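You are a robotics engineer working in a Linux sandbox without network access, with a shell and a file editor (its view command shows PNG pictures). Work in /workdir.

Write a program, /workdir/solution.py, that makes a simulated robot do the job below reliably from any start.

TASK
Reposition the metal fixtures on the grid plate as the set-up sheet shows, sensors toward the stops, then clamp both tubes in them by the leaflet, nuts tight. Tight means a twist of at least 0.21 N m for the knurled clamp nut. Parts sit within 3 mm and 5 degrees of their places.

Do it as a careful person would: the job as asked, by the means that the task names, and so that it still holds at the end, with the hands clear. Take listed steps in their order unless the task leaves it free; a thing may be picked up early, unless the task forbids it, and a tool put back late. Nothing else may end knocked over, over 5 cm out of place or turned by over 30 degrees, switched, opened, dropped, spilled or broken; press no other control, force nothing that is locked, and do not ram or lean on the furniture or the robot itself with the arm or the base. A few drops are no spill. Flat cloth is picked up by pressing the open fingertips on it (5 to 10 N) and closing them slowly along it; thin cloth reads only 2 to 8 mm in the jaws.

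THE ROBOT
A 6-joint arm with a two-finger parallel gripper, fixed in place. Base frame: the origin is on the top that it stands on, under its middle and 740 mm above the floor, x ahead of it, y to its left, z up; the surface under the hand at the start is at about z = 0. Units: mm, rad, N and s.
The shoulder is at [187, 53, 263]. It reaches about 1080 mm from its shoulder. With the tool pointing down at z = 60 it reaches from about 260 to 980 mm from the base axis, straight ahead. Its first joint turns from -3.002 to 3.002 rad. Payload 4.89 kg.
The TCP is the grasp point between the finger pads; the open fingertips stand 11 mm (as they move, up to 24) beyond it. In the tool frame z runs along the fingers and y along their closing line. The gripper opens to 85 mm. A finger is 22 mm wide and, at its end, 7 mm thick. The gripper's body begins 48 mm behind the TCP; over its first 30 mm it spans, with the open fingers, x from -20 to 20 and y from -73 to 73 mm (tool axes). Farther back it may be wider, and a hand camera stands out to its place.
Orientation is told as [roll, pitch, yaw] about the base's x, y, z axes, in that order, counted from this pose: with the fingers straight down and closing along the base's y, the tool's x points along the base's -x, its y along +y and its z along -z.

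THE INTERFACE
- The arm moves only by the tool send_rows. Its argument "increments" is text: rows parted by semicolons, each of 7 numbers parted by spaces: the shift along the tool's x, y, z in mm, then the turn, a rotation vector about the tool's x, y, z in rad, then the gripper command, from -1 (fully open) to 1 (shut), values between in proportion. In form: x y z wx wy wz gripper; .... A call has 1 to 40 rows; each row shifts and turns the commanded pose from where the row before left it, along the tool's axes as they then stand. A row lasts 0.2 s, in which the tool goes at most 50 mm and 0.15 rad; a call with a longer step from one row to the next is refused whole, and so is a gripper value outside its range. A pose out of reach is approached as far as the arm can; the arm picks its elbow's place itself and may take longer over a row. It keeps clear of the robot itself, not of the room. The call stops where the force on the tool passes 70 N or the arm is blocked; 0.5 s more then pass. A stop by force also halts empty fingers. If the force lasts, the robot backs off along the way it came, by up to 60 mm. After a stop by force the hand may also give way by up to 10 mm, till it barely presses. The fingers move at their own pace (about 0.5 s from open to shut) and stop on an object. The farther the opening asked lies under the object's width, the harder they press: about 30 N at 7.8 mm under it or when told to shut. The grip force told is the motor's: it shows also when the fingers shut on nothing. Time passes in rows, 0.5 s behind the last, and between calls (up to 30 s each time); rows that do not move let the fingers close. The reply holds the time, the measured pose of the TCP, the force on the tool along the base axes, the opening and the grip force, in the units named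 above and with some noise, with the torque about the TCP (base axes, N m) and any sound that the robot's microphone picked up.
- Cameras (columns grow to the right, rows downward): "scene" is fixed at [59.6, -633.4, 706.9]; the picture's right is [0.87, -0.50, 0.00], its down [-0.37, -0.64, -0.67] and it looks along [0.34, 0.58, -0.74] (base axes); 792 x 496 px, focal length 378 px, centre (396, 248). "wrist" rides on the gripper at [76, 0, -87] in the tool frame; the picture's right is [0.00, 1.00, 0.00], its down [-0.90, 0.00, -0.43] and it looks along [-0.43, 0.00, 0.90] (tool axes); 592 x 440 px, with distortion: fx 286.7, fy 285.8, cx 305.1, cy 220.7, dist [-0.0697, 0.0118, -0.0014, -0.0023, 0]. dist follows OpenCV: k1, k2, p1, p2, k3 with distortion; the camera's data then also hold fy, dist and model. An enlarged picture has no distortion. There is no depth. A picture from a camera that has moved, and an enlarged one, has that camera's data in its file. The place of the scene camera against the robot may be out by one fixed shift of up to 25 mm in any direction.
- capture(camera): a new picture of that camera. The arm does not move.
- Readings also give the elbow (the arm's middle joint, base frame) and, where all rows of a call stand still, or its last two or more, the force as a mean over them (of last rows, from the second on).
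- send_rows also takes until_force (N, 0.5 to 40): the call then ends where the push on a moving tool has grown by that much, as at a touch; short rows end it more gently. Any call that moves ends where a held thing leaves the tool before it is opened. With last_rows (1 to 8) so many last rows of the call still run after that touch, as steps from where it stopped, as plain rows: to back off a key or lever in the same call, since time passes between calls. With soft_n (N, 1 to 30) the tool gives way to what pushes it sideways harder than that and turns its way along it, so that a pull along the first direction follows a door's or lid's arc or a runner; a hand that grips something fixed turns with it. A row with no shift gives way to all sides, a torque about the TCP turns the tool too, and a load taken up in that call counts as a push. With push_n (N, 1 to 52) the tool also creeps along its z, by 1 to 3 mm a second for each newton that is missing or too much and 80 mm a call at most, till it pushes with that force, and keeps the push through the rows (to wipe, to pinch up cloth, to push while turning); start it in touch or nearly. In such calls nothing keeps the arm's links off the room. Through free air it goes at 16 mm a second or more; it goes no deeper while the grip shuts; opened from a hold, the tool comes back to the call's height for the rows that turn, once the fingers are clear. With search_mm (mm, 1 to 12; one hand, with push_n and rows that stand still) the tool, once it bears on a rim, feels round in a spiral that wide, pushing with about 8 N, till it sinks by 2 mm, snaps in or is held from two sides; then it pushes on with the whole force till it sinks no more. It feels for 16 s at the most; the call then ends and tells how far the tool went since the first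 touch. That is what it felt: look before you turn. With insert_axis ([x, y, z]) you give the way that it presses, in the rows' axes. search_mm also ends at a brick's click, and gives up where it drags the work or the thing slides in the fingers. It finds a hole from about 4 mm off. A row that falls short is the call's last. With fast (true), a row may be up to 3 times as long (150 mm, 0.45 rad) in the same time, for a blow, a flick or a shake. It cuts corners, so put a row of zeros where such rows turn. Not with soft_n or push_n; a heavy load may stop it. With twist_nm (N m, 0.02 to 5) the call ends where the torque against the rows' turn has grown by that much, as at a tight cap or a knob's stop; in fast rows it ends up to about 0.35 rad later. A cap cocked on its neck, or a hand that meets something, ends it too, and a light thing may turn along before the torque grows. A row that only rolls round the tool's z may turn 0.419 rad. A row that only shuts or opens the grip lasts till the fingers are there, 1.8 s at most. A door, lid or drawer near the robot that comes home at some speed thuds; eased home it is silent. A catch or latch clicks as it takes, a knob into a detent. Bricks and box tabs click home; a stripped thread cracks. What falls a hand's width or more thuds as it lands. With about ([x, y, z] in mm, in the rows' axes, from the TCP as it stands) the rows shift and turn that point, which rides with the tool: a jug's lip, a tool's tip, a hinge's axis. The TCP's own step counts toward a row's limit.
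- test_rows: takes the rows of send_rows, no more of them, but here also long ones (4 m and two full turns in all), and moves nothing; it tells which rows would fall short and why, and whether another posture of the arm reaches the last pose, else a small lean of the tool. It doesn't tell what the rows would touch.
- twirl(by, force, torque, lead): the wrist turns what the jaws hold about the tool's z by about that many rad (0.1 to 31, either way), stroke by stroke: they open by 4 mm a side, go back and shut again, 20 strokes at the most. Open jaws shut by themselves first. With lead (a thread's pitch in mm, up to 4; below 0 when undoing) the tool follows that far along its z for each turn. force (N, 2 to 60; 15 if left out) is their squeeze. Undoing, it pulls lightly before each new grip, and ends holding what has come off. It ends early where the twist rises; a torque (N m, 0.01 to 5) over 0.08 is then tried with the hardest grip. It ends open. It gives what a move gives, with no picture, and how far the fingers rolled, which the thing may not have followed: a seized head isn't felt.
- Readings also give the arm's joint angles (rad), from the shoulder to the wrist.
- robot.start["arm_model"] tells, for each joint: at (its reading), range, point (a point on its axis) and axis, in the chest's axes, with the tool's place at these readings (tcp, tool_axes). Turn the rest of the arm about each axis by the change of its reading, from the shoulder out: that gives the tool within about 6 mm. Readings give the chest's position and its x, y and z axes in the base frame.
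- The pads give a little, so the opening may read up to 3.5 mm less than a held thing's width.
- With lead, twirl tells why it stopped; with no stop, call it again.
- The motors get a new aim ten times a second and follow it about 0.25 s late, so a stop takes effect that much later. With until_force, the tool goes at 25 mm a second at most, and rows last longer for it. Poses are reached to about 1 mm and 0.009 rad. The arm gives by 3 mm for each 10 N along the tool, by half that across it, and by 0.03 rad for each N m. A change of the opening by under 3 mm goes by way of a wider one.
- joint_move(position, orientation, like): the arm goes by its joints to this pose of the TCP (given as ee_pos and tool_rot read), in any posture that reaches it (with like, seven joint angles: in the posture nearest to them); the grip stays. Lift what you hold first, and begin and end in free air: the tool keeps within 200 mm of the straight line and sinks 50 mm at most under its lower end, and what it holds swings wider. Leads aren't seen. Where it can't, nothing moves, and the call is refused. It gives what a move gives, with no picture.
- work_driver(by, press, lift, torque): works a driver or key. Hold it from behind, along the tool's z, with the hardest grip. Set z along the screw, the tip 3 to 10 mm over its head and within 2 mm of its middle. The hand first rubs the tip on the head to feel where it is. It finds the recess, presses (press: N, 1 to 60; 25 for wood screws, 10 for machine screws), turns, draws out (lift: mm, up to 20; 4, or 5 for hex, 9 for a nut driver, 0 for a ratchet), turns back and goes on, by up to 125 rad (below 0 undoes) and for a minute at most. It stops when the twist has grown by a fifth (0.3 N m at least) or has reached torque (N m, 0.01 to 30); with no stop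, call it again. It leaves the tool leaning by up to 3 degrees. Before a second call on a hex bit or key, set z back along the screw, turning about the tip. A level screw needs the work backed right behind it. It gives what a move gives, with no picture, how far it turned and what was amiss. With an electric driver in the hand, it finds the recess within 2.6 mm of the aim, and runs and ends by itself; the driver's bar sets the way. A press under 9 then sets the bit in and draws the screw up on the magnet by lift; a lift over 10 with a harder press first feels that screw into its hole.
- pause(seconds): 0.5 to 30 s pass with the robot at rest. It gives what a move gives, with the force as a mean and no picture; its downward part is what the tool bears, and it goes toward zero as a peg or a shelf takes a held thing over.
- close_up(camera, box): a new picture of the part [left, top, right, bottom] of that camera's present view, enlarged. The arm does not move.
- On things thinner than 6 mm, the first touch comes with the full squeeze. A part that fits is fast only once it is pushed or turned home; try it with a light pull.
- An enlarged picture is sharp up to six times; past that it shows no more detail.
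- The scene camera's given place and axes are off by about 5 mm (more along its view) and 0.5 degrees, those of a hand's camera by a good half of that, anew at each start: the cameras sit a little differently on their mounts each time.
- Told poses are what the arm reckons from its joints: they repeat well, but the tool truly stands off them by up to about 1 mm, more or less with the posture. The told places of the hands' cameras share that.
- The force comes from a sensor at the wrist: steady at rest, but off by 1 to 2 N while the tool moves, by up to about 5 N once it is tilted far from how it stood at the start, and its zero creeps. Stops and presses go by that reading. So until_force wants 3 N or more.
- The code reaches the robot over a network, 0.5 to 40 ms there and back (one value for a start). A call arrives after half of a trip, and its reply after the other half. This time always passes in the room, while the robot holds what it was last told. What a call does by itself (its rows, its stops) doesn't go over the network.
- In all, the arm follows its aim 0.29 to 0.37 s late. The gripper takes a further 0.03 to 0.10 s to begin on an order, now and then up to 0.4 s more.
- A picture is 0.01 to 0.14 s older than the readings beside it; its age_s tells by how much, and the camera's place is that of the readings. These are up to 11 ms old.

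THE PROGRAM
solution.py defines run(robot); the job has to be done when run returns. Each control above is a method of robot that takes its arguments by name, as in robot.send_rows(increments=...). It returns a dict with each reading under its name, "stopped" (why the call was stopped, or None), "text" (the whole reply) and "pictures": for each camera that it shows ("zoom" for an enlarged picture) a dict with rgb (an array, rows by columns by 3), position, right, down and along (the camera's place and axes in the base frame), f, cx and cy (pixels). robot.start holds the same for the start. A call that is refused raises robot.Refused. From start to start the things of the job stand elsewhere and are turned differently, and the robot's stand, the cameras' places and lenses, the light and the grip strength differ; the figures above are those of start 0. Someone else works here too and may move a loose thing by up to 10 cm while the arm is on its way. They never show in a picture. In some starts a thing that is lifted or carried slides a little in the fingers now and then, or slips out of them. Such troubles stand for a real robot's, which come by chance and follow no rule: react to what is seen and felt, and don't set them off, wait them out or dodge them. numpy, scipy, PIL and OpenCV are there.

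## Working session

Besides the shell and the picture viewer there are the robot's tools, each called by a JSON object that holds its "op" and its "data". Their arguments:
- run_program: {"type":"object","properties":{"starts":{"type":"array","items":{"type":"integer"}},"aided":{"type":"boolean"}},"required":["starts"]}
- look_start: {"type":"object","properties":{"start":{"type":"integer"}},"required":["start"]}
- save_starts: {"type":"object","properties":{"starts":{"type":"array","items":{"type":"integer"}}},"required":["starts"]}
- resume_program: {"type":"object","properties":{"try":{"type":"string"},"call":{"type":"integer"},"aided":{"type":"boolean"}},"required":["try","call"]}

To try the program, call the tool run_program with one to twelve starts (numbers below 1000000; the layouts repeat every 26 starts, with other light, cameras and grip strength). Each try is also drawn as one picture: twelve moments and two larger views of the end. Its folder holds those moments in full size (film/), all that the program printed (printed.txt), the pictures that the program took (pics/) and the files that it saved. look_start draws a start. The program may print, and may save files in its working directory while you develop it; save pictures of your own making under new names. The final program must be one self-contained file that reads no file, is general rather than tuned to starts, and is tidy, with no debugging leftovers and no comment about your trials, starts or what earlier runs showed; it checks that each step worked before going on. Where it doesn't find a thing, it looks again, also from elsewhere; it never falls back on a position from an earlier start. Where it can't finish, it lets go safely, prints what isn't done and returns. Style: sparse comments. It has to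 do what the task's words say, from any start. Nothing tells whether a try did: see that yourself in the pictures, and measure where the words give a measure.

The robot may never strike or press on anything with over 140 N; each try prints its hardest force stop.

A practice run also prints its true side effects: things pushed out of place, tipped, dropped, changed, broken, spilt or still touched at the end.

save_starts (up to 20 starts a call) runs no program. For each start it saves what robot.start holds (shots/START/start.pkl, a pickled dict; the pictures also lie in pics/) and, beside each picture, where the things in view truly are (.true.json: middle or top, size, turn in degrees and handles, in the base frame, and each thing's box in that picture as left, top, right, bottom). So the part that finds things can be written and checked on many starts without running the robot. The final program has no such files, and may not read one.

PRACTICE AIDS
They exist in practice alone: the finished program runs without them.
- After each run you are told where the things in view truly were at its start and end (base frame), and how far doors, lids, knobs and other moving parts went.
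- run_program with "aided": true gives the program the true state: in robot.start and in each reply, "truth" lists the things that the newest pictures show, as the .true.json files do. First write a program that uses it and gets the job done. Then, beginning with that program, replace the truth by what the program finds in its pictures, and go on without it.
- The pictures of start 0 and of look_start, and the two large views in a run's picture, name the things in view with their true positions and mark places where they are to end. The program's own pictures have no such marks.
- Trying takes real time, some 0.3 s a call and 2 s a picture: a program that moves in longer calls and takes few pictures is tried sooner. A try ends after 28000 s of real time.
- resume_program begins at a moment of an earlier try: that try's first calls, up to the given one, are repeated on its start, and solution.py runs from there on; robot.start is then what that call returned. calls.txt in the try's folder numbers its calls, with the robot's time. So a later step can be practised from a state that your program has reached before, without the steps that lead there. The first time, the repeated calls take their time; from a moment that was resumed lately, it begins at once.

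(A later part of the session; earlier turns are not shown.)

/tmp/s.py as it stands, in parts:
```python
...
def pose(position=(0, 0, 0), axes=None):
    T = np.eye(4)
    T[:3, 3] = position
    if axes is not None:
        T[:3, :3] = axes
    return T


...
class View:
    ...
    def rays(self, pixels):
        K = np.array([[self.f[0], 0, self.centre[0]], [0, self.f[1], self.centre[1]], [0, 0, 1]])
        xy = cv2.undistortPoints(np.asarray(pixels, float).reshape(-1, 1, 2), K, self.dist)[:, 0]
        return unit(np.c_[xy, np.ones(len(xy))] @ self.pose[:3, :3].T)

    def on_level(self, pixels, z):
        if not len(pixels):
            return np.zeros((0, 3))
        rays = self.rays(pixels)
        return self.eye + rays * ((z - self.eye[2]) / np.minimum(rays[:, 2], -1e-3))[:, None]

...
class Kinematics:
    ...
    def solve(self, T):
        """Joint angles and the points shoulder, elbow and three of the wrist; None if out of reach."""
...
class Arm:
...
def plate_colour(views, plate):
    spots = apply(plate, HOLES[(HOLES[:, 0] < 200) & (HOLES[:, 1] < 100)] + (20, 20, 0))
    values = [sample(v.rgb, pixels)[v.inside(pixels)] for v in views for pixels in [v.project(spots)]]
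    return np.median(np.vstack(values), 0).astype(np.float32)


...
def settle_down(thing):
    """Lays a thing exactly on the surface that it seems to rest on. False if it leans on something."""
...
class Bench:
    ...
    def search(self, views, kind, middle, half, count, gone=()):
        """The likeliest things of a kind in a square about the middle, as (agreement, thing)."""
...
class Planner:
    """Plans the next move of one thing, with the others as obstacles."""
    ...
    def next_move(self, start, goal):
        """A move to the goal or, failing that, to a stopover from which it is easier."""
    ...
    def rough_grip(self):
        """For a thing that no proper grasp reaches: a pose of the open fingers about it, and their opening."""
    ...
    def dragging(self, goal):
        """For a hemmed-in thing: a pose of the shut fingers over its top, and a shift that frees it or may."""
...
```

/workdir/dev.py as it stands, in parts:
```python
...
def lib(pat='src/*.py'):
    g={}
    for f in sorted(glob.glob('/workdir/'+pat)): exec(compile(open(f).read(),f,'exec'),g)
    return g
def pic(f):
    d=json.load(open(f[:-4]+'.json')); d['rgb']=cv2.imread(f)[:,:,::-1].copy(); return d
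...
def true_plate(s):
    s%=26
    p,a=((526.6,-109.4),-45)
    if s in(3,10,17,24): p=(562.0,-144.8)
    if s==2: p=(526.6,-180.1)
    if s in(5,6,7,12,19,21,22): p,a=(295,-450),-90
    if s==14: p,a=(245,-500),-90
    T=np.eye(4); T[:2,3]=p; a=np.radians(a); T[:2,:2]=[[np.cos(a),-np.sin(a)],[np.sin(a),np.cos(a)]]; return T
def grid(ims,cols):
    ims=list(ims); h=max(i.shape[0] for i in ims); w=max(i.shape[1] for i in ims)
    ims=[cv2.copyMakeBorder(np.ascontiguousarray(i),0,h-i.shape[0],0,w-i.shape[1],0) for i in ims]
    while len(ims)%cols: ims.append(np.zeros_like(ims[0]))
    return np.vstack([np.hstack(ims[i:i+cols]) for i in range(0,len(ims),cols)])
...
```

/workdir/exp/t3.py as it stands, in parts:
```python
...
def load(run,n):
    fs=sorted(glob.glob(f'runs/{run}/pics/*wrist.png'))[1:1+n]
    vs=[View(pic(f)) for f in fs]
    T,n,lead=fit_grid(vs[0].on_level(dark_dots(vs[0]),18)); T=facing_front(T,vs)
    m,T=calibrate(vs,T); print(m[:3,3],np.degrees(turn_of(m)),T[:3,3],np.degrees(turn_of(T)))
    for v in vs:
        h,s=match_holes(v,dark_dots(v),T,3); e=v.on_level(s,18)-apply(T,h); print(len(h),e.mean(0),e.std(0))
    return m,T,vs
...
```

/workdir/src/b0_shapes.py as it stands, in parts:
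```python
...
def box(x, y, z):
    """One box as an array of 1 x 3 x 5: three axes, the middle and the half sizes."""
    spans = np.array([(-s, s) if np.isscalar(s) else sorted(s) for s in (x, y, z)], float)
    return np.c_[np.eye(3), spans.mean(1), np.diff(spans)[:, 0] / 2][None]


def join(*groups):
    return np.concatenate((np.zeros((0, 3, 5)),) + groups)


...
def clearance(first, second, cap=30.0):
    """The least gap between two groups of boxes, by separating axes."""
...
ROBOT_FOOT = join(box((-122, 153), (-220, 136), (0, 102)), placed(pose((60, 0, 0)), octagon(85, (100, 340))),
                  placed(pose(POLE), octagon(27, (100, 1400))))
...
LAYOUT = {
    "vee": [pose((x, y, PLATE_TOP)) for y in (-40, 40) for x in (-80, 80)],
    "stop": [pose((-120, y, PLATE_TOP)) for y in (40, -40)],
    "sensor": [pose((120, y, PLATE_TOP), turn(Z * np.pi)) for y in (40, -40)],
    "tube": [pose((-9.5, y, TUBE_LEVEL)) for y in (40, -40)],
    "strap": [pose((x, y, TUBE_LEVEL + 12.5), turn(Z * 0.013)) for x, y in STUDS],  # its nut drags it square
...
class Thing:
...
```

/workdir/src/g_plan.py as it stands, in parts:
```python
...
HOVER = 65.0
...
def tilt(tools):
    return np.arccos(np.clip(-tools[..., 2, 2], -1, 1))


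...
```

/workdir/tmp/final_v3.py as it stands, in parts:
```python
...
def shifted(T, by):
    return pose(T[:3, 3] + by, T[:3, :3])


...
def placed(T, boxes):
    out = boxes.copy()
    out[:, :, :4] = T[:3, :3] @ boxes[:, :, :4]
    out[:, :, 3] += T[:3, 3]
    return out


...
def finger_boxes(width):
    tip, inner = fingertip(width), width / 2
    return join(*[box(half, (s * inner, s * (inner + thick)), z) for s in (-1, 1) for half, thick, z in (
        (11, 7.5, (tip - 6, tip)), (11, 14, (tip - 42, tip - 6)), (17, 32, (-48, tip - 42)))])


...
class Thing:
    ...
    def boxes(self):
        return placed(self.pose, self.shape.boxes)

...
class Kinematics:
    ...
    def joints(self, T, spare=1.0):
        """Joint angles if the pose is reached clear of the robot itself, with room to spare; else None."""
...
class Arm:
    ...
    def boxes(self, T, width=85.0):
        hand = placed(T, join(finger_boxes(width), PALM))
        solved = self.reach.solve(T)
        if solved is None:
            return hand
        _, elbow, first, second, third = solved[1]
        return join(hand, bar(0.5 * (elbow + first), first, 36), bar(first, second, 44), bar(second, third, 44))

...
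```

View /workdir/tmp/a.png

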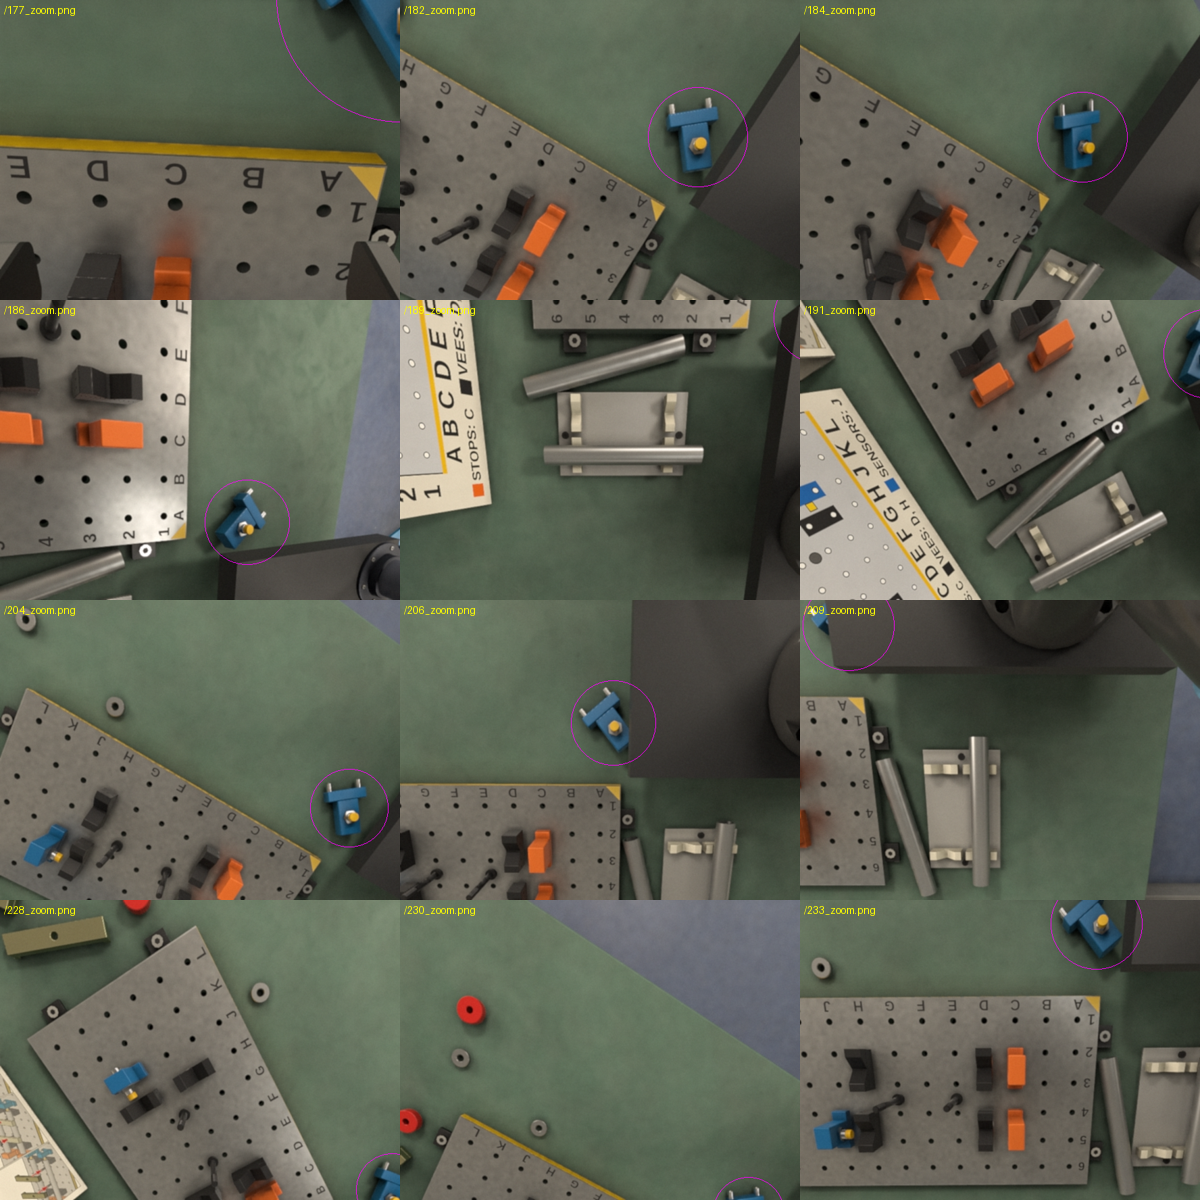

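```bash
cd /workdir && cat src/e_world.py; cat dev.py; sed -n '/^class View/,/^def /p' src/a_base.py | head -45
```

```text
# ---------------------------------------------------------------- what is known about the bench

SURE, LIKELY = 0.8, 0.5
PERCHES = [30.0, 43.0, 54.0, 68.0, 80.0]


@functools.lru_cache(None)
def leaning(kind):
    """Poses of a thing that leans on something."""
    shape = SHAPES[kind]
    step = min(12 / shape.radius, 0.4)
    return [shape.resting(pose(axes=turn(axis * k * step)) @ rest) for rest in shape.rests
            for axis in ((Y,) if kind == "tube" else (X, -X, Y, -Y)) for k in (1, 2, 3, 4) if k * step < 0.85]


def distinct(found, count):
    """The best of the (agreement, thing) pairs that don't overlap."""
    best = []
    for score, thing in sorted(found, key=lambda item: -item[0]):
        if len(best) < count and all(clearance(thing.boxes, other.boxes) > -3 for _, other in best):
            best.append((score, thing))
    return best


def settle_down(thing):
    """Lays a thing exactly on the surface that it seems to rest on. False if it leans on something."""
    shape, T = thing.shape, thing.pose
    if thing.kind in ROUND and abs(T[2, :3] @ ROUND[thing.kind]) < 0.995:
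        axis = ROUND[thing.kind]
        T = thing.pose = T @ pose(axes=turn(axis * np.arctan2(-T[2, 1], T[2, :3] @ np.cross(axis, Y))))
    ups = [rest[2, :3] @ s[:3, :3] for rest in shape.rests for s in variants(thing.kind)]
    up = max(ups, key=lambda u: u @ T[2, :3])
    lean = np.cross(T[:3, :3] @ up, Z)
    axes = turn(lean) @ T[:3, :3]
    T = pose(thing.middle - axes @ shape.middle, axes)
    levels = [0.0, PLATE_TOP] + [PLATE_TOP - PIN] * bool(thing.kind in FIXTURES and up[2] > 0.99)
    level = min(levels, key=lambda z: abs(z - shape.lowest(T)))
    if norm(lean) * shape.radius > 3.0 or abs(level - shape.lowest(T)) > 3.0:
        return False
    thing.pose = shape.resting(T, level)
    return True


class Bench:
    def __init__(self, plate):
        self.plate = plate
        self.things = []
        self.refuted = []

    def boxes(self, *without, studs=True):
        fixed = join(BACK_FRAME, PLATE_BOX, TAB_BOXES, STUD_BOXES if studs else join())
        return join(BENCH, ROBOT_FOOT, placed(self.plate, fixed), *[t.boxes for t in self.things if t not in without])

    def of_kind(self, *kinds):
        return [t for t in self.things if t.kind in kinds]

    def missing(self, kind):
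        return COUNT.get(kind, 1) - len(self.of_kind(kind))

    def levels(self, kind, spot, window):
        x, y, _ = np.abs(apply(inverse(self.plate), spot))
        if kind not in COUNT:
            return [0.0]
        levels = [0.0] if x > PLATE_HALF[0] - window or y > PLATE_HALF[1] - window else []
        if kind == "tube" or (x < PLATE_HALF[0] + window and y < PLATE_HALF[1] + window):
            levels.append(PLATE_TOP)
        return levels

    def chances(self, kind, grid):
        """How much the colour of a kind counts at each point of a grid."""
        def under(*boxes):
            return hidden(grid.reshape(-1, 3) * (1, 1, 0), Z * 1e6, join(*boxes)).reshape(grid.shape[:2])

        weight = 1.0 * under(placed(self.plate, WORK_AREA))
        weight[under(ROBOT_FOOT[:1], *[t.boxes for t in self.of_kind("card")])] = 0
        if kind in ("tube", "washer", "rack"):
            steel = under(placed(self.plate, PLATE_BOX), *[t.boxes for t in self.of_kind("rack") if kind != "tube"])
            weight[ndimage.binary_dilation(steel | (weight == 0), iterations=2)] *= 0.2
        return weight

    def candidate(self, views, kind, T):
        """A guessed pose fitted to the views, as (agreement, thing)."""
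        def seen_against(*kinds):
            boxes = join(*[t.boxes for t in self.of_kind(*kinds)])
            return all(hidden(thing.middle + 150 * unit(thing.middle - v.eye)[None], v.eye, boxes)[0] for v in views)

        hollow = ("card", "rack", "vee") if kind == "tube" else ("card",)
        others, solid = self.boxes(), self.boxes(*self.of_kind(*hollow), studs=kind not in THREADED)
        thing = Thing(kind, T)
        views = showing(views, thing.middle, 4)
        if clearance(thing.body, solid) < -10 or seen_against(kind):
            return 0.0, thing
        thing.pose = refine(views, kind, T, others, loose=RESTING if kind in COUNT else LEVELLED)
        if clearance(thing.body, solid) < -7:
            return 0.0, thing
        if kind == "tube" and agreement(views, kind, thing.pose, others) > 0.7:
            thing.pose = slide_to_ends(views, thing.pose, others)
        doubts = sum(t.kind == kind and distance(kind, t.pose, thing.pose) < 8 for t in self.refuted)
        return agreement(views, kind, thing.pose, others) * 0.75 ** (doubts + 2 * seen_against(kind, "card")), thing

    def search(self, views, kind, middle, half, count, gone=()):
        """The likeliest things of a kind in a square about the middle, as (agreement, thing)."""
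        window = 50.0
        grid = level_grid(np.r_[middle[:2], 30.0 if kind in FIXTURES else 12.0], half, 4.0)
        spots = list(colour_spots(views, kind, grid, self.chances(kind, grid), window))
        places = [shifted(self.plate @ T, Z * up) for T in LAYOUT[kind] for up in (0, 7)] if gone else []
        found, tried = [self.candidate(views, kind, T) for T in [t.pose for t in gone] + places], []

        def sure():
            return [thing for score, thing in distinct(found, count) if score > SURE]

        def try_out(spot, rests, levels, number):
            for _, T in guesses(showing(views, spot, 3), kind, spot, rests, levels, window, number):
                if all(distance(kind, T, other) > 4 for other in tried):
                    tried.append(T)
                    found.append(self.candidate(views, kind, T))
                    if DEBUG and found[-1][0] > 0.6: print(kind, len(rests), round(found[-1][0], 2), found[-1][1].middle, found[-1][1].pose[2, :3])  # DEV

        for spot in spots:
            if len(sure()) < count:
                try_out(spot, SHAPES[kind].rests, self.levels(kind, spot, window), 6)
        known = sure() + self.of_kind(kind)
        unexplained = [s for s in spots if all(norm(s - t.middle) > t.shape.radius for t in known)]
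        for spot in [np.r_[t.middle[:2], 30.0] for t in gone] + unexplained[:3]:
            if len(sure()) < count and kind in COUNT:
                try_out(spot, leaning(kind), [0.0, PLATE_TOP, PLATE_TOP + 30], 10)
                try_out(spot, SHAPES[kind].rests, PERCHES, 6)
        return distinct(found, count)


import glob, json, cv2, numpy as np, pickle, os
def lib(pat='src/*.py'):
    g={}
    for f in sorted(glob.glob('/workdir/'+pat)): exec(compile(open(f).read(),f,'exec'),g)
    return g
def pic(f):
    d=json.load(open(f[:-4]+'.json')); d['rgb']=cv2.imread(f)[:,:,::-1].copy(); return d
def truth(s):
    T={}
    for c in ('scene','wrist'):
        for t in json.load(open(f'/workdir/shots/{s%26}/pics/000_{c}.true.json'))['things']: T[(t['name'],tuple(t['centre']))]=t
    return list(T.values())
np.set_printoptions(precision=2,suppress=True,linewidth=160)
def true_plate(s):
    s%=26
    p,a=((526.6,-109.4),-45)
    if s in(3,10,17,24): p=(562.0,-144.8)
    if s==2: p=(526.6,-180.1)
    if s in(5,6,7,12,19,21,22): p,a=(295,-450),-90
    if s==14: p,a=(245,-500),-90
    T=np.eye(4); T[:2,3]=p; a=np.radians(a); T[:2,:2]=[[np.cos(a),-np.sin(a)],[np.sin(a),np.cos(a)]]; return T
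def grid(ims,cols):
    ims=list(ims); h=max(i.shape[0] for i in ims); w=max(i.shape[1] for i in ims)
    ims=[cv2.copyMakeBorder(np.ascontiguousarray(i),0,h-i.shape[0],0,w-i.shape[1],0) for i in ims]
    while len(ims)%cols: ims.append(np.zeros_like(ims[0]))
    return np.vstack([np.hstack(ims[i:i+cols]) for i in range(0,len(ims),cols)])
def run_dir(n):
    a=str(n).split('_'); return glob.glob(f'/workdir/runs/{int(a[0]):03d}_'+('start'+a[1] if len(a)>1 else '*'))[0]
def load_views(n,View):
    f=open(run_dir(n)+'/views.pkl','rb'); out=[]
    while True:
        try: d=pickle.load(f)
        except EOFError: return out
        v=View.__new__(View); v.__dict__.update(d); v.layer_kind=None; v.rgb=cv2.imdecode(d['rgb'],1); v.n=len(out); out.append(v)
class View:
    def __init__(self, picture, mount_error=None):
        self.rgb = np.ascontiguousarray(picture["rgb"], dtype=np.uint8)
        self.size = np.array(self.rgb.shape[1::-1])
        u, _, vt = np.linalg.svd(np.array([picture[k] for k in ("right", "down", "along")], float).T)
        self.told = pose(picture["position"], u @ vt)
        self.f = np.array([picture["f"], picture.get("fy", picture["f"])], float)
        self.centre = np.array([picture["cx"], picture["cy"]], float) - 0.5
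        self.dist = np.array(picture.get("dist", np.zeros(5)), float)
        self.grey = self.hand = self.layer_kind = self.layer_cache = None
        self.correct(mount_error)

    def correct(self, mount_error):
        self.pose = self.told if mount_error is None else self.told @ mount_error
        self.eye = self.pose[:3, 3]

    def project(self, points, camera=None):
        camera = self.pose if camera is None else camera
        q = (np.asarray(points, float) - camera[:3, 3]) @ camera[:3, :3]
        depth = np.maximum(q[..., 2], 1.0)
        x, y = q[..., 0] / depth, q[..., 1] / depth
        if self.dist.any():
            k1, k2, p1, p2, k3 = self.dist
            x, y = np.clip(x, -3, 3), np.clip(y, -3, 3)
            r2 = x * x + y * y
            k = 1 + r2 * (k1 + r2 * (k2 + r2 * k3))
            x, y = (x * k + 2 * p1 * x * y + p2 * (r2 + 2 * x * x),
                    y * k + p1 * (r2 + 2 * y * y) + 2 * p2 * x * y)
        return np.stack([x, y], -1) * self.f + self.centre

    def rays(self, pixels):
        K = np.array([[self.f[0], 0, self.centre[0]], [0, self.f[1], self.centre[1]], [0, 0, 1]])
        xy = cv2.undistortPoints(np.asarray(pixels, float).reshape(-1, 1, 2), K, self.dist)[:, 0]
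        return unit(np.c_[xy, np.ones(len(xy))] @ self.pose[:3, :3].T)

    def on_level(self, pixels, z):
        if not len(pixels):
            return np.zeros((0, 3))
        rays = self.rays(pixels)
        return self.eye + rays * ((z - self.eye[2]) / np.minimum(rays[:, 2], -1e-3))[:, None]

    def inside(self, pixels, margin=2):
        return np.all((pixels >= margin) & (pixels <= self.size - 1 - margin), axis=-1)

    def scale(self, point):
```

```bash
cd /workdir && grep -n "ROBOT_FOOT" src/*.py | cut -c1-200; grep -n "^ROBOT_FOOT" -A4 src/*.py; grep -n "^WORK_AREA\|^BENCH\|^UNSEEN" src/*.py; grep -n "^def box\|^def block" -A4 src/b0_shapes.py
cat > exp/t31.py <<'E'
from dev import *
g=lib(); globals().update(g)
D='runs/036_start142/pics/'
V={n:View(pic(D+f'{n}_zoom.png')) for n in (182,184,186,206,209,233)}
def tri(obs):
    A=np.zeros((3,3)); b=np.zeros(3)
    for n,p in obs:
        r=V[n].rays(np.array([p])*592/400)[0]; M=np.eye(3)-np.outer(r,r); A+=M; b+=M@V[n].eye
    return np.linalg.solve(A,b)
print('top corner',tri([(206,(229,176)),(184,(302,207)),(186,(233,247)),(233,(336,63))]))
print('foot',V[184].on_level([np.array((285,204))*1.48],0),V[186].on_level([np.array((219,248))*1.48],0),V[233].on_level([np.array((321,70))*1.48],0))
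ims=[]
for n,v in V.items():
    im=v.rgb.copy()
    B=ROBOT_FOOT[0]
    ims.append(im)
print(ROBOT_FOOT[0])
E
./py exp/t31.py
```

```text
src/b0_shapes.py:76:ROBOT_FOOT = join(box((-122, 153), (-220, 136), (0, 102)), placed(pose((60, 0, 0)), octagon(85, (100, 340))),
src/e_world.py:52:        return join(BENCH, ROBOT_FOOT, placed(self.plate, fixed), *[t.boxes for t in self.things if t not in without])
src/e_world.py:75:        weight[under(ROBOT_FOOT[:1], *[t.boxes for t in self.of_kind("card")])] = 0
src/h_look.py:19:        obstacles = join(unseen, self.bench.boxes() if self.bench else ROBOT_FOOT)
src/b0_shapes.py:76:ROBOT_FOOT = join(box((-122, 153), (-220, 136), (0, 102)), placed(pose((60, 0, 0)), octagon(85, (100, 340))),
src/b0_shapes.py-77-                  placed(pose(POLE), octagon(27, (100, 1400))))
src/b0_shapes.py-78-BENCH = box(3000, 3000, (-200, 0))
src/b0_shapes.py-79-
src/b0_shapes.py-80-
src/b0_shapes.py:78:BENCH = box(3000, 3000, (-200, 0))
src/b0_shapes.py:203:WORK_AREA = box((-560, 600), (-400, 300), 500)
src/f_eyes.py:4:UNSEEN = box(3000, 3000, (0, 262))
src/f_eyes.py:5:UNSEEN_PARTS = box(3000, 3000, (0, 100))
3:def box(x, y, z):
4-    """One box as an array of 1 x 3 x 5: three axes, the middle and the half sizes."""
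5-    spans = np.array([(-s, s) if np.isscalar(s) else sorted(s) for s in (x, y, z)], float)
6-    return np.c_[np.eye(3), spans.mean(1), np.diff(spans)[:, 0] / 2][None]
7-
--
83:def block(x, y, z):
84-    b = box(x, y, z)[0]
85-    return b[:, 3] + b[:, 4] * np.array(list(itertools.product((-1, 1), repeat=3)))
86-
87-
top corner [ 147.68 -220.03   91.38]
foot [[ 150.31 -149.48    0.  ]] [[ 114.43 -200.56    0.  ]] [[ 132.51 -196.74    0.  ]]
[[  1.    0.    0.   15.5 137.5]
 [  0.    1.    0.  -42.  178. ]
 [  0.    0.    1.   51.   51. ]]
```

```bash
cd /workdir && cat >> exp/t31.py <<'E'
print('lower corner',tri([(184,(285,204)),(186,(219,248)),(233,(321,70))]))
plate=true_plate(142)
views=[V[n] for n in (182,184,186)]
grey=plate_colour(views,plate)
for v in views: v.grey=grey; v.hand=join()
b=Bench(plate)
for s,t in b.search(views,'sensor',np.array([148,-318,20.]),170,1): print('as is',s,t.middle)
g['ROBOT_FOOT']=join(box((-122, 153), (-220, 136), (65, 102)),ROBOT_FOOT[1:])
for s,t in b.search(views,'sensor',np.array([148,-318,20.]),170,1): print('slab',s,t.middle,clearance(t.body,ROBOT_FOOT)); np.save('tmp/s142.npy',t.pose)
a=cv2.imread('runs/036_start142/film/'+sorted(os.listdir('runs/036_start142/film'))[-1]); c=cv2.imread('start0/pics/000_scene.png')
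c=cv2.imread('shots/0/pics/000_scene.png')
print(a.shape,c.shape)
cv2.imwrite('tmp/a.png',grid([cv2.resize(a,(640,400)),cv2.resize(c[150:350,180:420],(480,400))],2))
E
./py exp/t31.py | tail -4
```

```text
lower corner [ 150.49 -219.01   65.82]
as is 0.5201149647186755 [  94.1  -241.4    19.56]
slab 0.7694875344424595 [  92.77 -234.56   10.39] -16.56159587730164
(400, 640, 3) (496, 792, 3)
```

View /workdir/tmp/a.png

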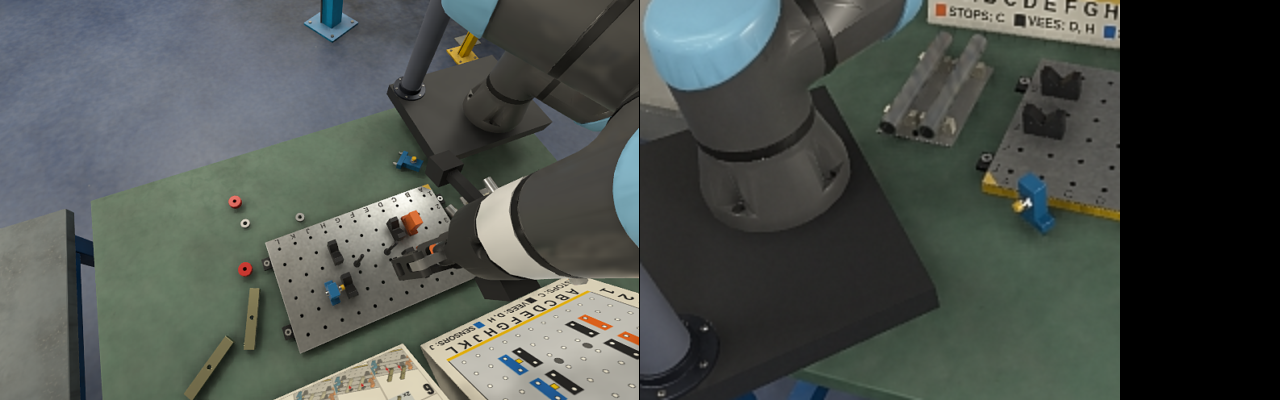

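```bash
cd /workdir; sed -n '18,205p' src/g_plan.py; sed -n '60,150p' src/i_job.py | grep -v "# DEV"
```

```text
class Grasp:
    def __init__(self, tool, width, depth, drawback):
        self.tool, self.width, self.depth = tool, width, depth
        self.cost = drawback + 0.03 * (12 - depth)


@functools.lru_cache(None)
def grasps(kind):
    """Poses of the tool in a part's frame."""
    found = []
    for axis, width, point, depths, drawback in GRIPS[kind]:
        hand = join(finger_boxes(width + 5), PALM)
        sides, offsets = ((1,), (0, -8, 8)) if kind in ("washer", "nut") else ((1, -1), (0,))
        for angle, side, depth, offset in itertools.product(np.arange(48) * np.pi / 24, sides, depths, offsets):
            along = turn(axis * angle) @ (X if axis[2] else -Z)
            axes = np.c_[np.cross(axis * side, along), axis * side, along]
            T = pose(point + axes @ (offset, 0, depth - fingertip(width)), axes)
            if clearance(placed(T, hand), SHAPES[kind].boxes, 3.0) > 1.5:
                found.append(Grasp(T, width, depth, drawback + 0.08 * abs(offset)))
    return found


@functools.lru_cache(None)
def variants(kind):
    """The turns that leave a part looking the same."""
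    spins = [pose(axes=turn(ROUND[kind] * k * np.pi / 12)) for k in range(24)] if kind in ROUND else [pose()]
    return np.array([spin @ s for spin in spins for s in SHAPES[kind].symmetry])


def tilt(tools):
    return np.arccos(np.clip(-tools[..., 2, 2], -1, 1))


class Move:
    """pick: the tool's pose in the part's frame as the fingers close; end: where the part is put."""

    def __init__(self, grasp, pick, end):
        self.grasp, self.pick, self.end = grasp, pick, end
        self.final = False


class Planner:
    """Plans the next move of one thing, with the others as obstacles."""

    def __init__(self, arm, bench, thing):
        self.arm, self.bench, self.thing = arm, bench, thing
        self.obstacles = bench.boxes(thing)

    def room(self, T, width, opening):
        fingers = clearance(placed(T, join(finger_boxes(opening), finger_boxes(width)[::3])), self.obstacles, 6.0)
        return fingers if fingers < 0 else min(fingers, clearance(self.arm.boxes(T)[6:], self.obstacles, 11.0) - 5)

    def best_tool(self, tools, width, bound=np.inf, steepest=1.1):
        """The cost and index of the best tool pose that is in reach and has room."""
        rated = []
        costs = tilt(tools) * (0.6 + tilt(tools)) + 3 * np.abs(tools[:, 2, 1])
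        lowest = tools[:, 2, 3] + fingertip(width) * tools[:, 2, 2] - np.abs(tools[:, 2, :2]) @ (11, width / 2)
        upright = (tilt(tools) < steepest) & (np.abs(tools[:, 2, 1]) < 0.5)
        for i in np.flatnonzero(upright & (costs < bound) & (lowest > 0.7)):
            q = self.arm.reach.joints(tools[i])
            if q is not None and self.arm.reach.joints(shifted(tools[i], Z * (HOVER + 30))) is not None:
                strain = 0.02 * abs(q[5]) + 0.3 * ramp(abs(q[5]), 2.7, 3.0) + 0.4 * ramp(q[2], 0.45, 0.2)
                rated.append((costs[i] + strain, i))
        best = bound, None
        for cost, i in sorted(rated):
            if cost >= best[0]:
                break
            aside = self.room(shifted(tools[i], Z * 5), width, width + 6)
            if aside > 0.7 and self.room(tools[i], width, width + 6) > 0.7:
                best = min(best, (cost + 0.7 * ramp(aside, 5, 0.7), i), key=lambda item: item[0])
        return best

    def picks(self, skew):
        """Each grasp with the poses of the tool that lead to it. In a skewed grip the part tips to meet the pads."""
        pads = pose(Z * 18)
        skews = np.array([pads @ pose(axes=turn(X * angle)) @ inverse(pads) for angle in {skew, -skew}])
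        turns = variants(self.thing.kind)[:, None]
        return [(grasp, (turns @ grasp.tool @ skews).reshape(-1, 4, 4)) for grasp in grasps(self.thing.kind)
                if grasp.depth - skew * grasp.width / 2 >= -2.5]

    def transfer(self, start, ends, skew=0.0, steepest=1.1):
        """The best single move from a pose to one of the ends, if there is any."""
        ends = np.concatenate([end @ variants(self.thing.kind) for end in ends])
        options = []
        for grasp, picks in self.picks(skew):
            first, last = tilt(start @ picks).min(), tilt(ends @ grasp.tool).min()
            if first < 1.1 and last < steepest:
                options.append((grasp.cost + last * (0.6 + last), first * (0.6 + first), grasp, picks))
        bound, move = np.inf, None
        for later, sooner, grasp, picks in sorted(options, key=lambda item: item[0] + item[1]):
            if later + sooner >= bound - 0.1:
                break
            pick_cost, i = self.best_tool(start @ picks, grasp.width, bound - later)
            if i is not None:
                put_cost, j = self.best_tool(ends @ grasp.tool, grasp.width, bound - grasp.cost - pick_cost, steepest)
                if j is not None:
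                    bound, move = grasp.cost + pick_cost + put_cost, Move(grasp, picks[i], ends[j])
        return move

    def free_spots(self):
        """Points on the bench with room about them and in easy reach, the best first."""
        def rating(spot):
            away = (spot - self.arm.reach.root)[:2]
            free = clearance(placed(pose(spot), box(1, 1, (1, 2))), self.obstacles[1:], self.thing.shape.radius + 60)
            return free - 0.25 * max(abs(norm(away) - 600) - 80, 0) - 100 * max(-1.2 - np.arctan2(away[1], away[0]), 0)
        spots = [(x, y, 0) for x in range(-180, 451, 45) for y in range(-250, 31, 40)]
        return sorted(apply(self.bench.plate, spots), key=rating, reverse=True)

    def stopovers(self, rest):
        """Free places to set the thing down for a new grip; an upright fixture goes into spare holes."""
        plate, shape = self.bench.plate, self.thing.shape
        if rest is shape.rests[0] and self.thing.kind in FIXTURES:
            others = join(placed(plate, STUD_BOXES), *[t.boxes for t in self.bench.things if t is not self.thing])
            places = [plate @ pose((x, -100, PLATE_TOP), turn(Z * np.pi / 2)) for x in (-180, -20, 20, 180)]
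            places += [plate @ pose((x, y, PLATE_TOP)) for x in (-200, 200) for y in (-80, 0)]
            places.sort(key=lambda T: -round(clearance(placed(T, shape.boxes), others, 90.0)))
            return [T @ pose(axes=turn(Z * yaw)) for T in places[:4] for yaw in (0, np.pi)]
        rest = shifted(rest, -apply(rest, shape.middle) * (1, 1, 0))
        first, *spots = self.free_spots()
        yaws = 1 if abs(rest[2, :3] @ ROUND.get(self.thing.kind, 0 * Z)) > 0.99 else 8
        places = [pose(spot, turn(Z * yaw * np.pi / 4)) @ rest for yaw in range(yaws)
                  for spot in (first, next(s for s in spots if norm(s - first) > 130))]
        return [T for T in places if clearance(placed(T, shape.boxes), self.obstacles[1:]) > 20] or places[::2]

    def next_move(self, start, goal):
        """A move to the goal or, failing that, to a stopover from which it is easier."""
        kind, rests = self.thing.kind, self.thing.shape.rests
        upright = self.stopovers(rests[0])
        ups = (start @ variants(kind))[:, 2, :3]
        for skew in (0.0, 0.12, 0.24):
            if all(self.best_tool(start @ picks, grasp.width)[1] is None for grasp, picks in self.picks(skew)):
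                continue
            move = self.transfer(start, [goal], skew, STEEPEST.get(kind, 1.1))
            if move:
                move.final = True
                return move
            move = self.transfer(start, upright, skew)
            for rest in sorted(rests[1:], key=lambda T: -(ups @ T[2, :3]).max()):
                if move is None:
                    useful = [T for T in self.stopovers(rest) if self.transfer(T, upright)]
                    move = self.transfer(start, useful, skew) if useful else None
            if move:
                return move
        return None

    def rough_grip(self):
        """For a thing that no proper grasp reaches: a pose of the open fingers about it, and their opening."""
        thing = self.thing
        tips = np.r_[thing.middle[:2], max(thing.shape.lowest(thing.pose) + 2, thing.middle[2] - 10)]
        tools = [pose(tips + Z * 11 * abs(lean), pointing_down(yaw * np.pi / 12, lean)) @ pose(-Z * fingertip(20))
                 for yaw in range(24) for lean in (0, -0.2, 0.2, -0.4, 0.4, -0.6, 0.6)]
        for width in (36, 44, 52, 60, 68):
            hand = join(finger_boxes(width + 5), PALM)
            about = [T for T in tools if clearance(placed(T, hand), thing.boxes, 3.0) > 1.5]
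            index = self.best_tool(np.array(about), width)[1] if about else None
            if index is not None:
                return about[index], width + 6
        return None

    def dragging(self, goal):
        """For a hemmed-in thing: a pose of the shut fingers over its top, and a shift that frees it or may."""
        thing, beside = self.thing, self.obstacles[1:]
        top = np.r_[thing.middle[:2], apply(thing.pose, thing.shape.corners)[:, 2].max() + fingertip(0) + 3]
        tools = np.array([pose(top, pointing_down(yaw, lean)) for lean in (0, 0.25, -0.25)
                          for yaw in turn_of(self.bench.plate)[2] + np.arange(12) * np.pi / 6])

        def gap(shift):
            return clearance(placed(pose(shift + Z * 6), thing.body), beside)

        ways = []
        for shift in np.vstack([circle(r, 16) for r in (12, 24, 48, 80)]) @ self.bench.plate[:3, :3].T:
            free = [T for T in tools if all(self.room(shifted(T, shift * k / 3), 0, 0) > 1 for k in (3, 2, 1))]
            index = self.best_tool(np.array(free), 0)[1] if free else None
            if index is not None:
                squeeze = min(gap(0 * Z), 1) - 2 - min(gap(shift * k / 8) for k in range(1, 9))
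                cost = 0.1 * norm(shift) - gap(shift) + 30 * (squeeze > 0) + 3 * max(squeeze, 0)
                ways.append((cost, free[index], shift))
        if not ways:
            raise Mishap("there is no room to grip it")
        ways.sort(key=lambda way: way[0])
        return next((way for way in ways[:12] if self.next_move(shifted(thing.pose, way[2]), goal)), ways[0])[1:]


                self.scout.find_again(kind, thing)
            spare = [t for t in self.bench.of_kind(kind) if not t.installed]
            if not spare:
                raise Failed(f"a {kind} is not found")
            near = thing.middle if thing else goal[:3, 3]
            thing = min(spare, key=lambda t: norm(t.middle - near))
            try:
                if distance(kind, thing.pose, goal) > tolerance:
                    planner, move = self.approach(thing, goal)
                    self.pick(thing, planner, move)
                    self.put(thing, planner, move)
                else:
                    self.scout.inspect(thing, [])
                if distance(kind, thing.pose, goal) <= tolerance:
                    thing.installed = True
                    return thing, troubled
            except Mishap as mishap:
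                print(f"{kind}: {mishap}")
                troubled = True
                self.free_hand()
                self.bench.things.remove(thing)
        raise Failed(f"a {kind} could not be put in its place")

    def hold(self, thing, held):
        self.carried, self.held = thing, held
        self.arm.load = join() if held is None else placed(held, thing.shape.boxes)

    def free_hand(self):
        """Sets down what the hand still holds and lifts the hand clear."""
        arm, thing = self.arm, self.carried
        if self.held is not None:
            arm.follow([], rest=2)
            if arm.width > 5:
                arm.feel(Z * 45, 25, 5.0)
                rest = thing.shape.resting(pose(axes=(arm.tool @ self.held)[:3, :3]))
                planner = Planner(arm, self.bench, thing)
                tools = np.array([shifted(T, Z * 25) @ inverse(self.held) for T in planner.stopovers(rest)])
                with contextlib.suppress(Mishap):
                    arm.travel(tools[planner.best_tool(tools, arm.width)[1] or 0], planner.obstacles)
                arm.feel(-Z * arm.aim[2, 3], 6, 4.0)
            thing.pose = arm.tool @ self.held
            self.hold(thing, None)
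        if arm.grip == 1:
            arm.set_width(arm.width + 8)
        arm.follow(line(arm.aim, shifted(arm.aim, Z * np.clip(170 - arm.aim[2, 3], 0, 85))))
        arm.set_width(85)

    def hover(self, thing, T):
        """The pose over T in which the open hand is clear of everything."""
        obstacles = self.bench.boxes()
        poses = [shifted(T, Z * (max(HOVER, 0.94 * thing.shape.radius) + extra)) for extra in (0, 15, 30, 50, 70)]
        poses = poses[:1] + [above for above in poses[1:] if self.arm.reach.joints(above) is not None]
        return max(poses, key=lambda above: clearance(self.arm.boxes(above), obstacles, 15.0))

    def approach(self, thing, goal):
        """Brings the open hand over a thing and measures it there."""
        inspected = False
        for _ in range(7):
            planner, planned = Planner(self.arm, self.bench, thing), thing.pose
            move = planner.next_move(planned, goal)
            if move is None:
                if inspected:
                    self.work_free(thing, planner, goal)
                self.scout.inspect(thing, [])
                inspected = True
                continue
            grip = planned @ move.pick
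            self.arm.travel(self.hover(thing, grip), self.bench.boxes())
            views = [self.eyes.take(thing.middle, thing.shape.radius + 15)]
            self.scout.measure(thing, views, LEVELLED if thing.steady or inspected else RESTING)
            if not (thing.steady or inspected):
                self.scout.inspect(thing, views)
                inspected = True
            elif distance(thing.kind, planned, thing.pose) < 4.0:
                return planner, move
        raise Mishap("it doesn't keep still")

    def work_free(self, thing, planner, goal):
        """Takes up a thing that no grasp reaches just as it lies or, failing that, drags it by its top."""
        arm, grip = self.arm, planner.rough_grip()
        if grip:
            T, opening = grip
            arm.travel(self.hover(thing, T), self.bench.boxes())
            arm.set_width(opening)
            arm.feel((T - arm.aim)[:3, 3], 8, 4.0)
            arm.set_width(0)
            self.hold(thing, inverse(arm.tool) @ thing.pose)
```

```bash
cd /workdir && sed -n '151,212p' src/i_job.py | grep -v "# DEV"; python3 - <<'E'
import pickle
for s in range(26):
    d=pickle.load(open(f'/workdir/shots/{s}/start.pkl','rb')); print(d.get('chest position')[2],end=' ')
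E
cat > exp/t32.py <<'E'
from dev import *
import time,sys
g=lib(); globals().update(g)
class R: start=pickle.load(open('shots/12/start.pkl','rb'))
arm=Arm(R); plate=true_plate(142); b=Bench(plate)
for k in ('vee','stop'):
    b.things+=[Thing(k,plate@T) for T in LAYOUT[k]]
b.things.append(Thing('sensor',plate@LAYOUT['sensor'][0]))
g['ROBOT_FOOT']=join(box((-122, 153), (-220, 136), (62, 102)),ROBOT_FOOT[1:])
t=Thing('sensor',np.load('tmp/s142.npy')); print(settle_down(t)); b.things.append(t)
goal=plate@LAYOUT['sensor'][1]
p=Planner(arm,b,t); m=p.next_move(t.pose,goal)
print('move',m and (m.final,(t.pose@m.pick)[:3,2:].T))
r=p.rough_grip(); print('rough',r and (r[0][:3,2:].T,r[1]))
try: d=p.dragging(goal); print('drag',d[0][:3,2:].T,d[1])
except Mishap as e: print(e)
E
./py exp/t32.py
```

```text
            raise Mishap("it has to be laid down elsewhere for a proper grip")
        T, shift = planner.dragging(goal)
        arm.travel(self.hover(thing, T), self.bench.boxes())
        arm.set_width(0)
        arm.glide(shifted(T, Z * 5))
        arm.feel(-Z * 20, 5)
        arm.follow([arm.aim] * 4 + line(arm.aim, shifted(arm.aim, shift), 2.0), push_n=7)
        thing.pose = shifted(thing.pose, shift)
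        arm.glide(self.hover(thing, arm.aim))
        arm.set_width(85)

    @staticmethod
    def opening(planner, T, width):
        roomy = (width + extra for extra in (18, 13, 9) if planner.room(shifted(T, Z * 5), width, width + extra) > 3)
        return next(roomy, width + 6)

    def way_in(self, thing, grip, width):
        """From where the fingers go down about a thing: straight above, or in line with its sides if it lies askew."""
        top = apply(thing.pose, thing.shape.corners)[:, 2].max()
        drop = top + 12 - apply(grip, [(x, y, fingertip(width)) for x in (-11, 11) for y in (-20, 20)])[:, 2].min()
        fingers, obstacles = finger_boxes(self.arm.width), self.bench.boxes()

        def room(way):
            return min(clearance(placed(shifted(grip, way * k / 5), fingers), obstacles, 3.0) for k in range(1, 6))

        return shifted(grip, max((way * drop / way[2] for way in (Z, Z - grip[:3, 1] * grip[2, 1])), key=room))

    def pick(self, thing, planner, move):
        arm, width = self.arm, move.grasp.width
        grip = thing.pose @ move.pick
        arm.set_width(self.opening(planner, grip, width))
        arm.glide(self.way_in(thing, grip, width))
        if not arm.feel(grip[:3, 3] - arm.aim[:3, 3], 8, 4.0) and arm.tool[2, 3] > grip[2, 3] + 2:
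            raise Mishap("the fingers met something")
        arm.set_width(0)
        if not width - 5 < arm.width < width + 2:
            raise Mishap("the grip missed")
        off = inverse(arm.tool) @ grip
        if not arm.feel(Z * 20, 30, 5.0):
            raise Mishap("it didn't come along")
        self.hold(thing, pose(off[:3, 3] * (1, 0, 1), turn(turn_of(off) * Y)) @ inverse(move.grasp.tool))

    def sight(self, thing):
        """Measures the held thing in the fingers. Gives the shift of the plate's holes in the same picture."""
        kind = thing.kind
        middle = apply(self.arm.tool @ self.held, thing.shape.middle)
        views = [self.eyes.take(middle - Z * 10, 70 if kind in FIXTURES else None)]
        tool, others = self.arm.tool, self.bench.boxes(thing)
        T, pads, side = tool @ self.held, apply(tool, Z * 12), unit(tool[:3, 1] * (1, 1, 0))
        frame = pose(axes=np.c_[np.cross(side, Z), side, Z])

        def fit(sunk, swung, loose, bonus):
            start = pose(pads - Z * sunk, turn(side * swung)) @ shifted(T, -pads)
            seen = refine(views, kind, start, others, (4.0, 2.5, 1.5, 1.0)[loose != SWUNG:], loose, frame)
            return agreement(views, kind, seen, others, least_colour=0.7) + bonus, seen

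        fits = [fit(0, 0, HELD, 0.1)] + [fit(sunk, 0, SLID, 0) for sunk in range(2, 7 if kind == "washer" else 21, 2)]
        if max(score for score, _ in fits) < 0.6 and kind not in ("washer", "nut"):
            fits += [fit(sunk, swung, SWUNG, -0.1) for sunk in (0, 6) for swung in (-0.3, -0.15, 0, 0.15, 0.3)]
        score, seen = max(fits, key=lambda item: item[0])
        shift = plate_shift(views[0], self.bench.plate)
262.8 262.9 262.9 262.8 263.0 263.1 263.1 263.2 263.0 262.9 263.1 262.9 262.9 262.9 262.9 263.0 263.0 263.0 263.1 263.2 262.9 263.1 263.0 262.8 263.0 263.0 False
move None
rough (array([[  -0.15,    0.55,   -0.83],
       [  96.3 , -247.74,   26.92]]), 74)
there is no room to grip it
```

```bash
cd /workdir; sed -n 1,17p src/g_plan.py; cat > exp/t32.py <<'E'
from dev import *
import time,sys,collections
g=lib(); globals().update(g)
class R: start=pickle.load(open('shots/12/start.pkl','rb'))
arm=Arm(R); plate=true_plate(142); b=Bench(plate)
for k in ('vee','stop'):
    b.things+=[Thing(k,plate@T) for T in LAYOUT[k]]
b.things.append(Thing('sensor',plate@LAYOUT['sensor'][0]))
t=Thing('sensor',np.load('tmp/s142.npy')); b.things.append(t); print(t.pose[:3])
goal=plate@LAYOUT['sensor'][1]
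p=Planner(arm,b,t); m=p.next_move(t.pose,goal)
print('move',m and (m.final,(t.pose@m.pick)[:3,2:].T))
r=p.rough_grip(); print('rough',r and (r[0][:3,1:].T,r[1]))
rows=[]
for gr,picks in p.picks(0):
    for T in t.pose@picks:
        if tilt(T)<1.1 and abs(T[2,1])<.5:
            q=arm.reach.joints(T); h=arm.reach.joints(shifted(T,Z*(HOVER+30)))
            f=clearance(placed(T,finger_boxes(gr.width+6)),p.obstacles,6.); bx=arm.boxes(T)[6:]
            cs=[clearance(bx[i:i+1],p.obstacles,11.) for i in range(len(bx))]
            rows.append((q is not None and h is not None,round(min(f,min(cs)-5),1),round(f,1),int(np.argmin(cs)),gr.width,gr.depth,T[:3,2].round(2)))
print(len(rows),sum(r[0] for r in rows))
for r in sorted(rows,key=lambda r:(-r[0],-r[1]))[:5]: print(r)
E
./py exp/t32.py
```

```text
# ---------------------------------------------------------------- choosing grasps

# closing axis, width, point between the pads, how far the fingertips may pass it, drawback
GRIPS = {
    "vee": [(X, 20, (0, 0, 16), (10, 6, 0), 0.0), (Y, 52, (0, 0, 18), (12, 8, 4, 0), 0.3)],
    "stop": [(X, 20, (0, 0, 44), (12, 8, 4, 0), 0.0), (Y, 34, (0, 0, 44), (12, 8, 4, 0), 0.15),
             (Y, 34, (0, 0, 31), (8, 4, 0), 0.0), (Y, 34, (0, 0, 56), (8, 4), 0.6)],
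    "sensor": [(Y, 28, (0, 0, 44), (12, 8, 4, 0), 0.15), (Y, 28, (0, 0, 31), (8, 4, 0), 0.1),
               (X, 20, (0, 0, 54), (5, 0), 0.9), (X, 20, (0, 0, 60), (10, 5), 0.9), (X, 20, (0, 0, 15), (10, 4), 0.7)],
    "tube": [(Y, 25, (x, 0, 0), (10, 5), abs(x) / 50) for x in (0, -15, 15, -40, 40)],
    "strap": [(axis, width, (0, y, 6), (11, 4, 0, -2.5), abs(y) / 40)
              for axis, width in ((X, 22), (Z, 12)) for y in (0, 15, 30, 45)],
    "washer": [(Y, 24, (0, 0, 0), (2.8, 1.4), 0.0)],
    "nut": [(Y, 32, (0, 0, 13.5), (9, 4), 0.0)],
}
STEEPEST = {"tube": 0.4, "strap": 0.4, "washer": 0.1, "nut": 0.03}
HOVER = 65.0
[[  -0.13    0.63    0.77   68.99]
 [  -0.1    -0.78    0.62 -253.8 ]
 [   0.99    0.      0.16    5.37]]
move None
rough None
204 0
(False, np.float64(-38.6), np.float64(-26.1), 0, 28, 0, array([ 0.23,  0.18, -0.96]))
(False, np.float64(-38.6), np.float64(-26.1), 0, 28, 0, array([ 0.23,  0.18, -0.96]))
(False, np.float64(-39.3), np.float64(-26.9), 0, 28, 4, array([ 0.23,  0.18, -0.96]))
(False, np.float64(-39.3), np.float64(-26.9), 0, 28, 4, array([ 0.23,  0.18, -0.96]))
(False, np.float64(-40.0), np.float64(-37.9), 0, 28, 0, array([ 0.13,  0.1 , -0.99]))
```

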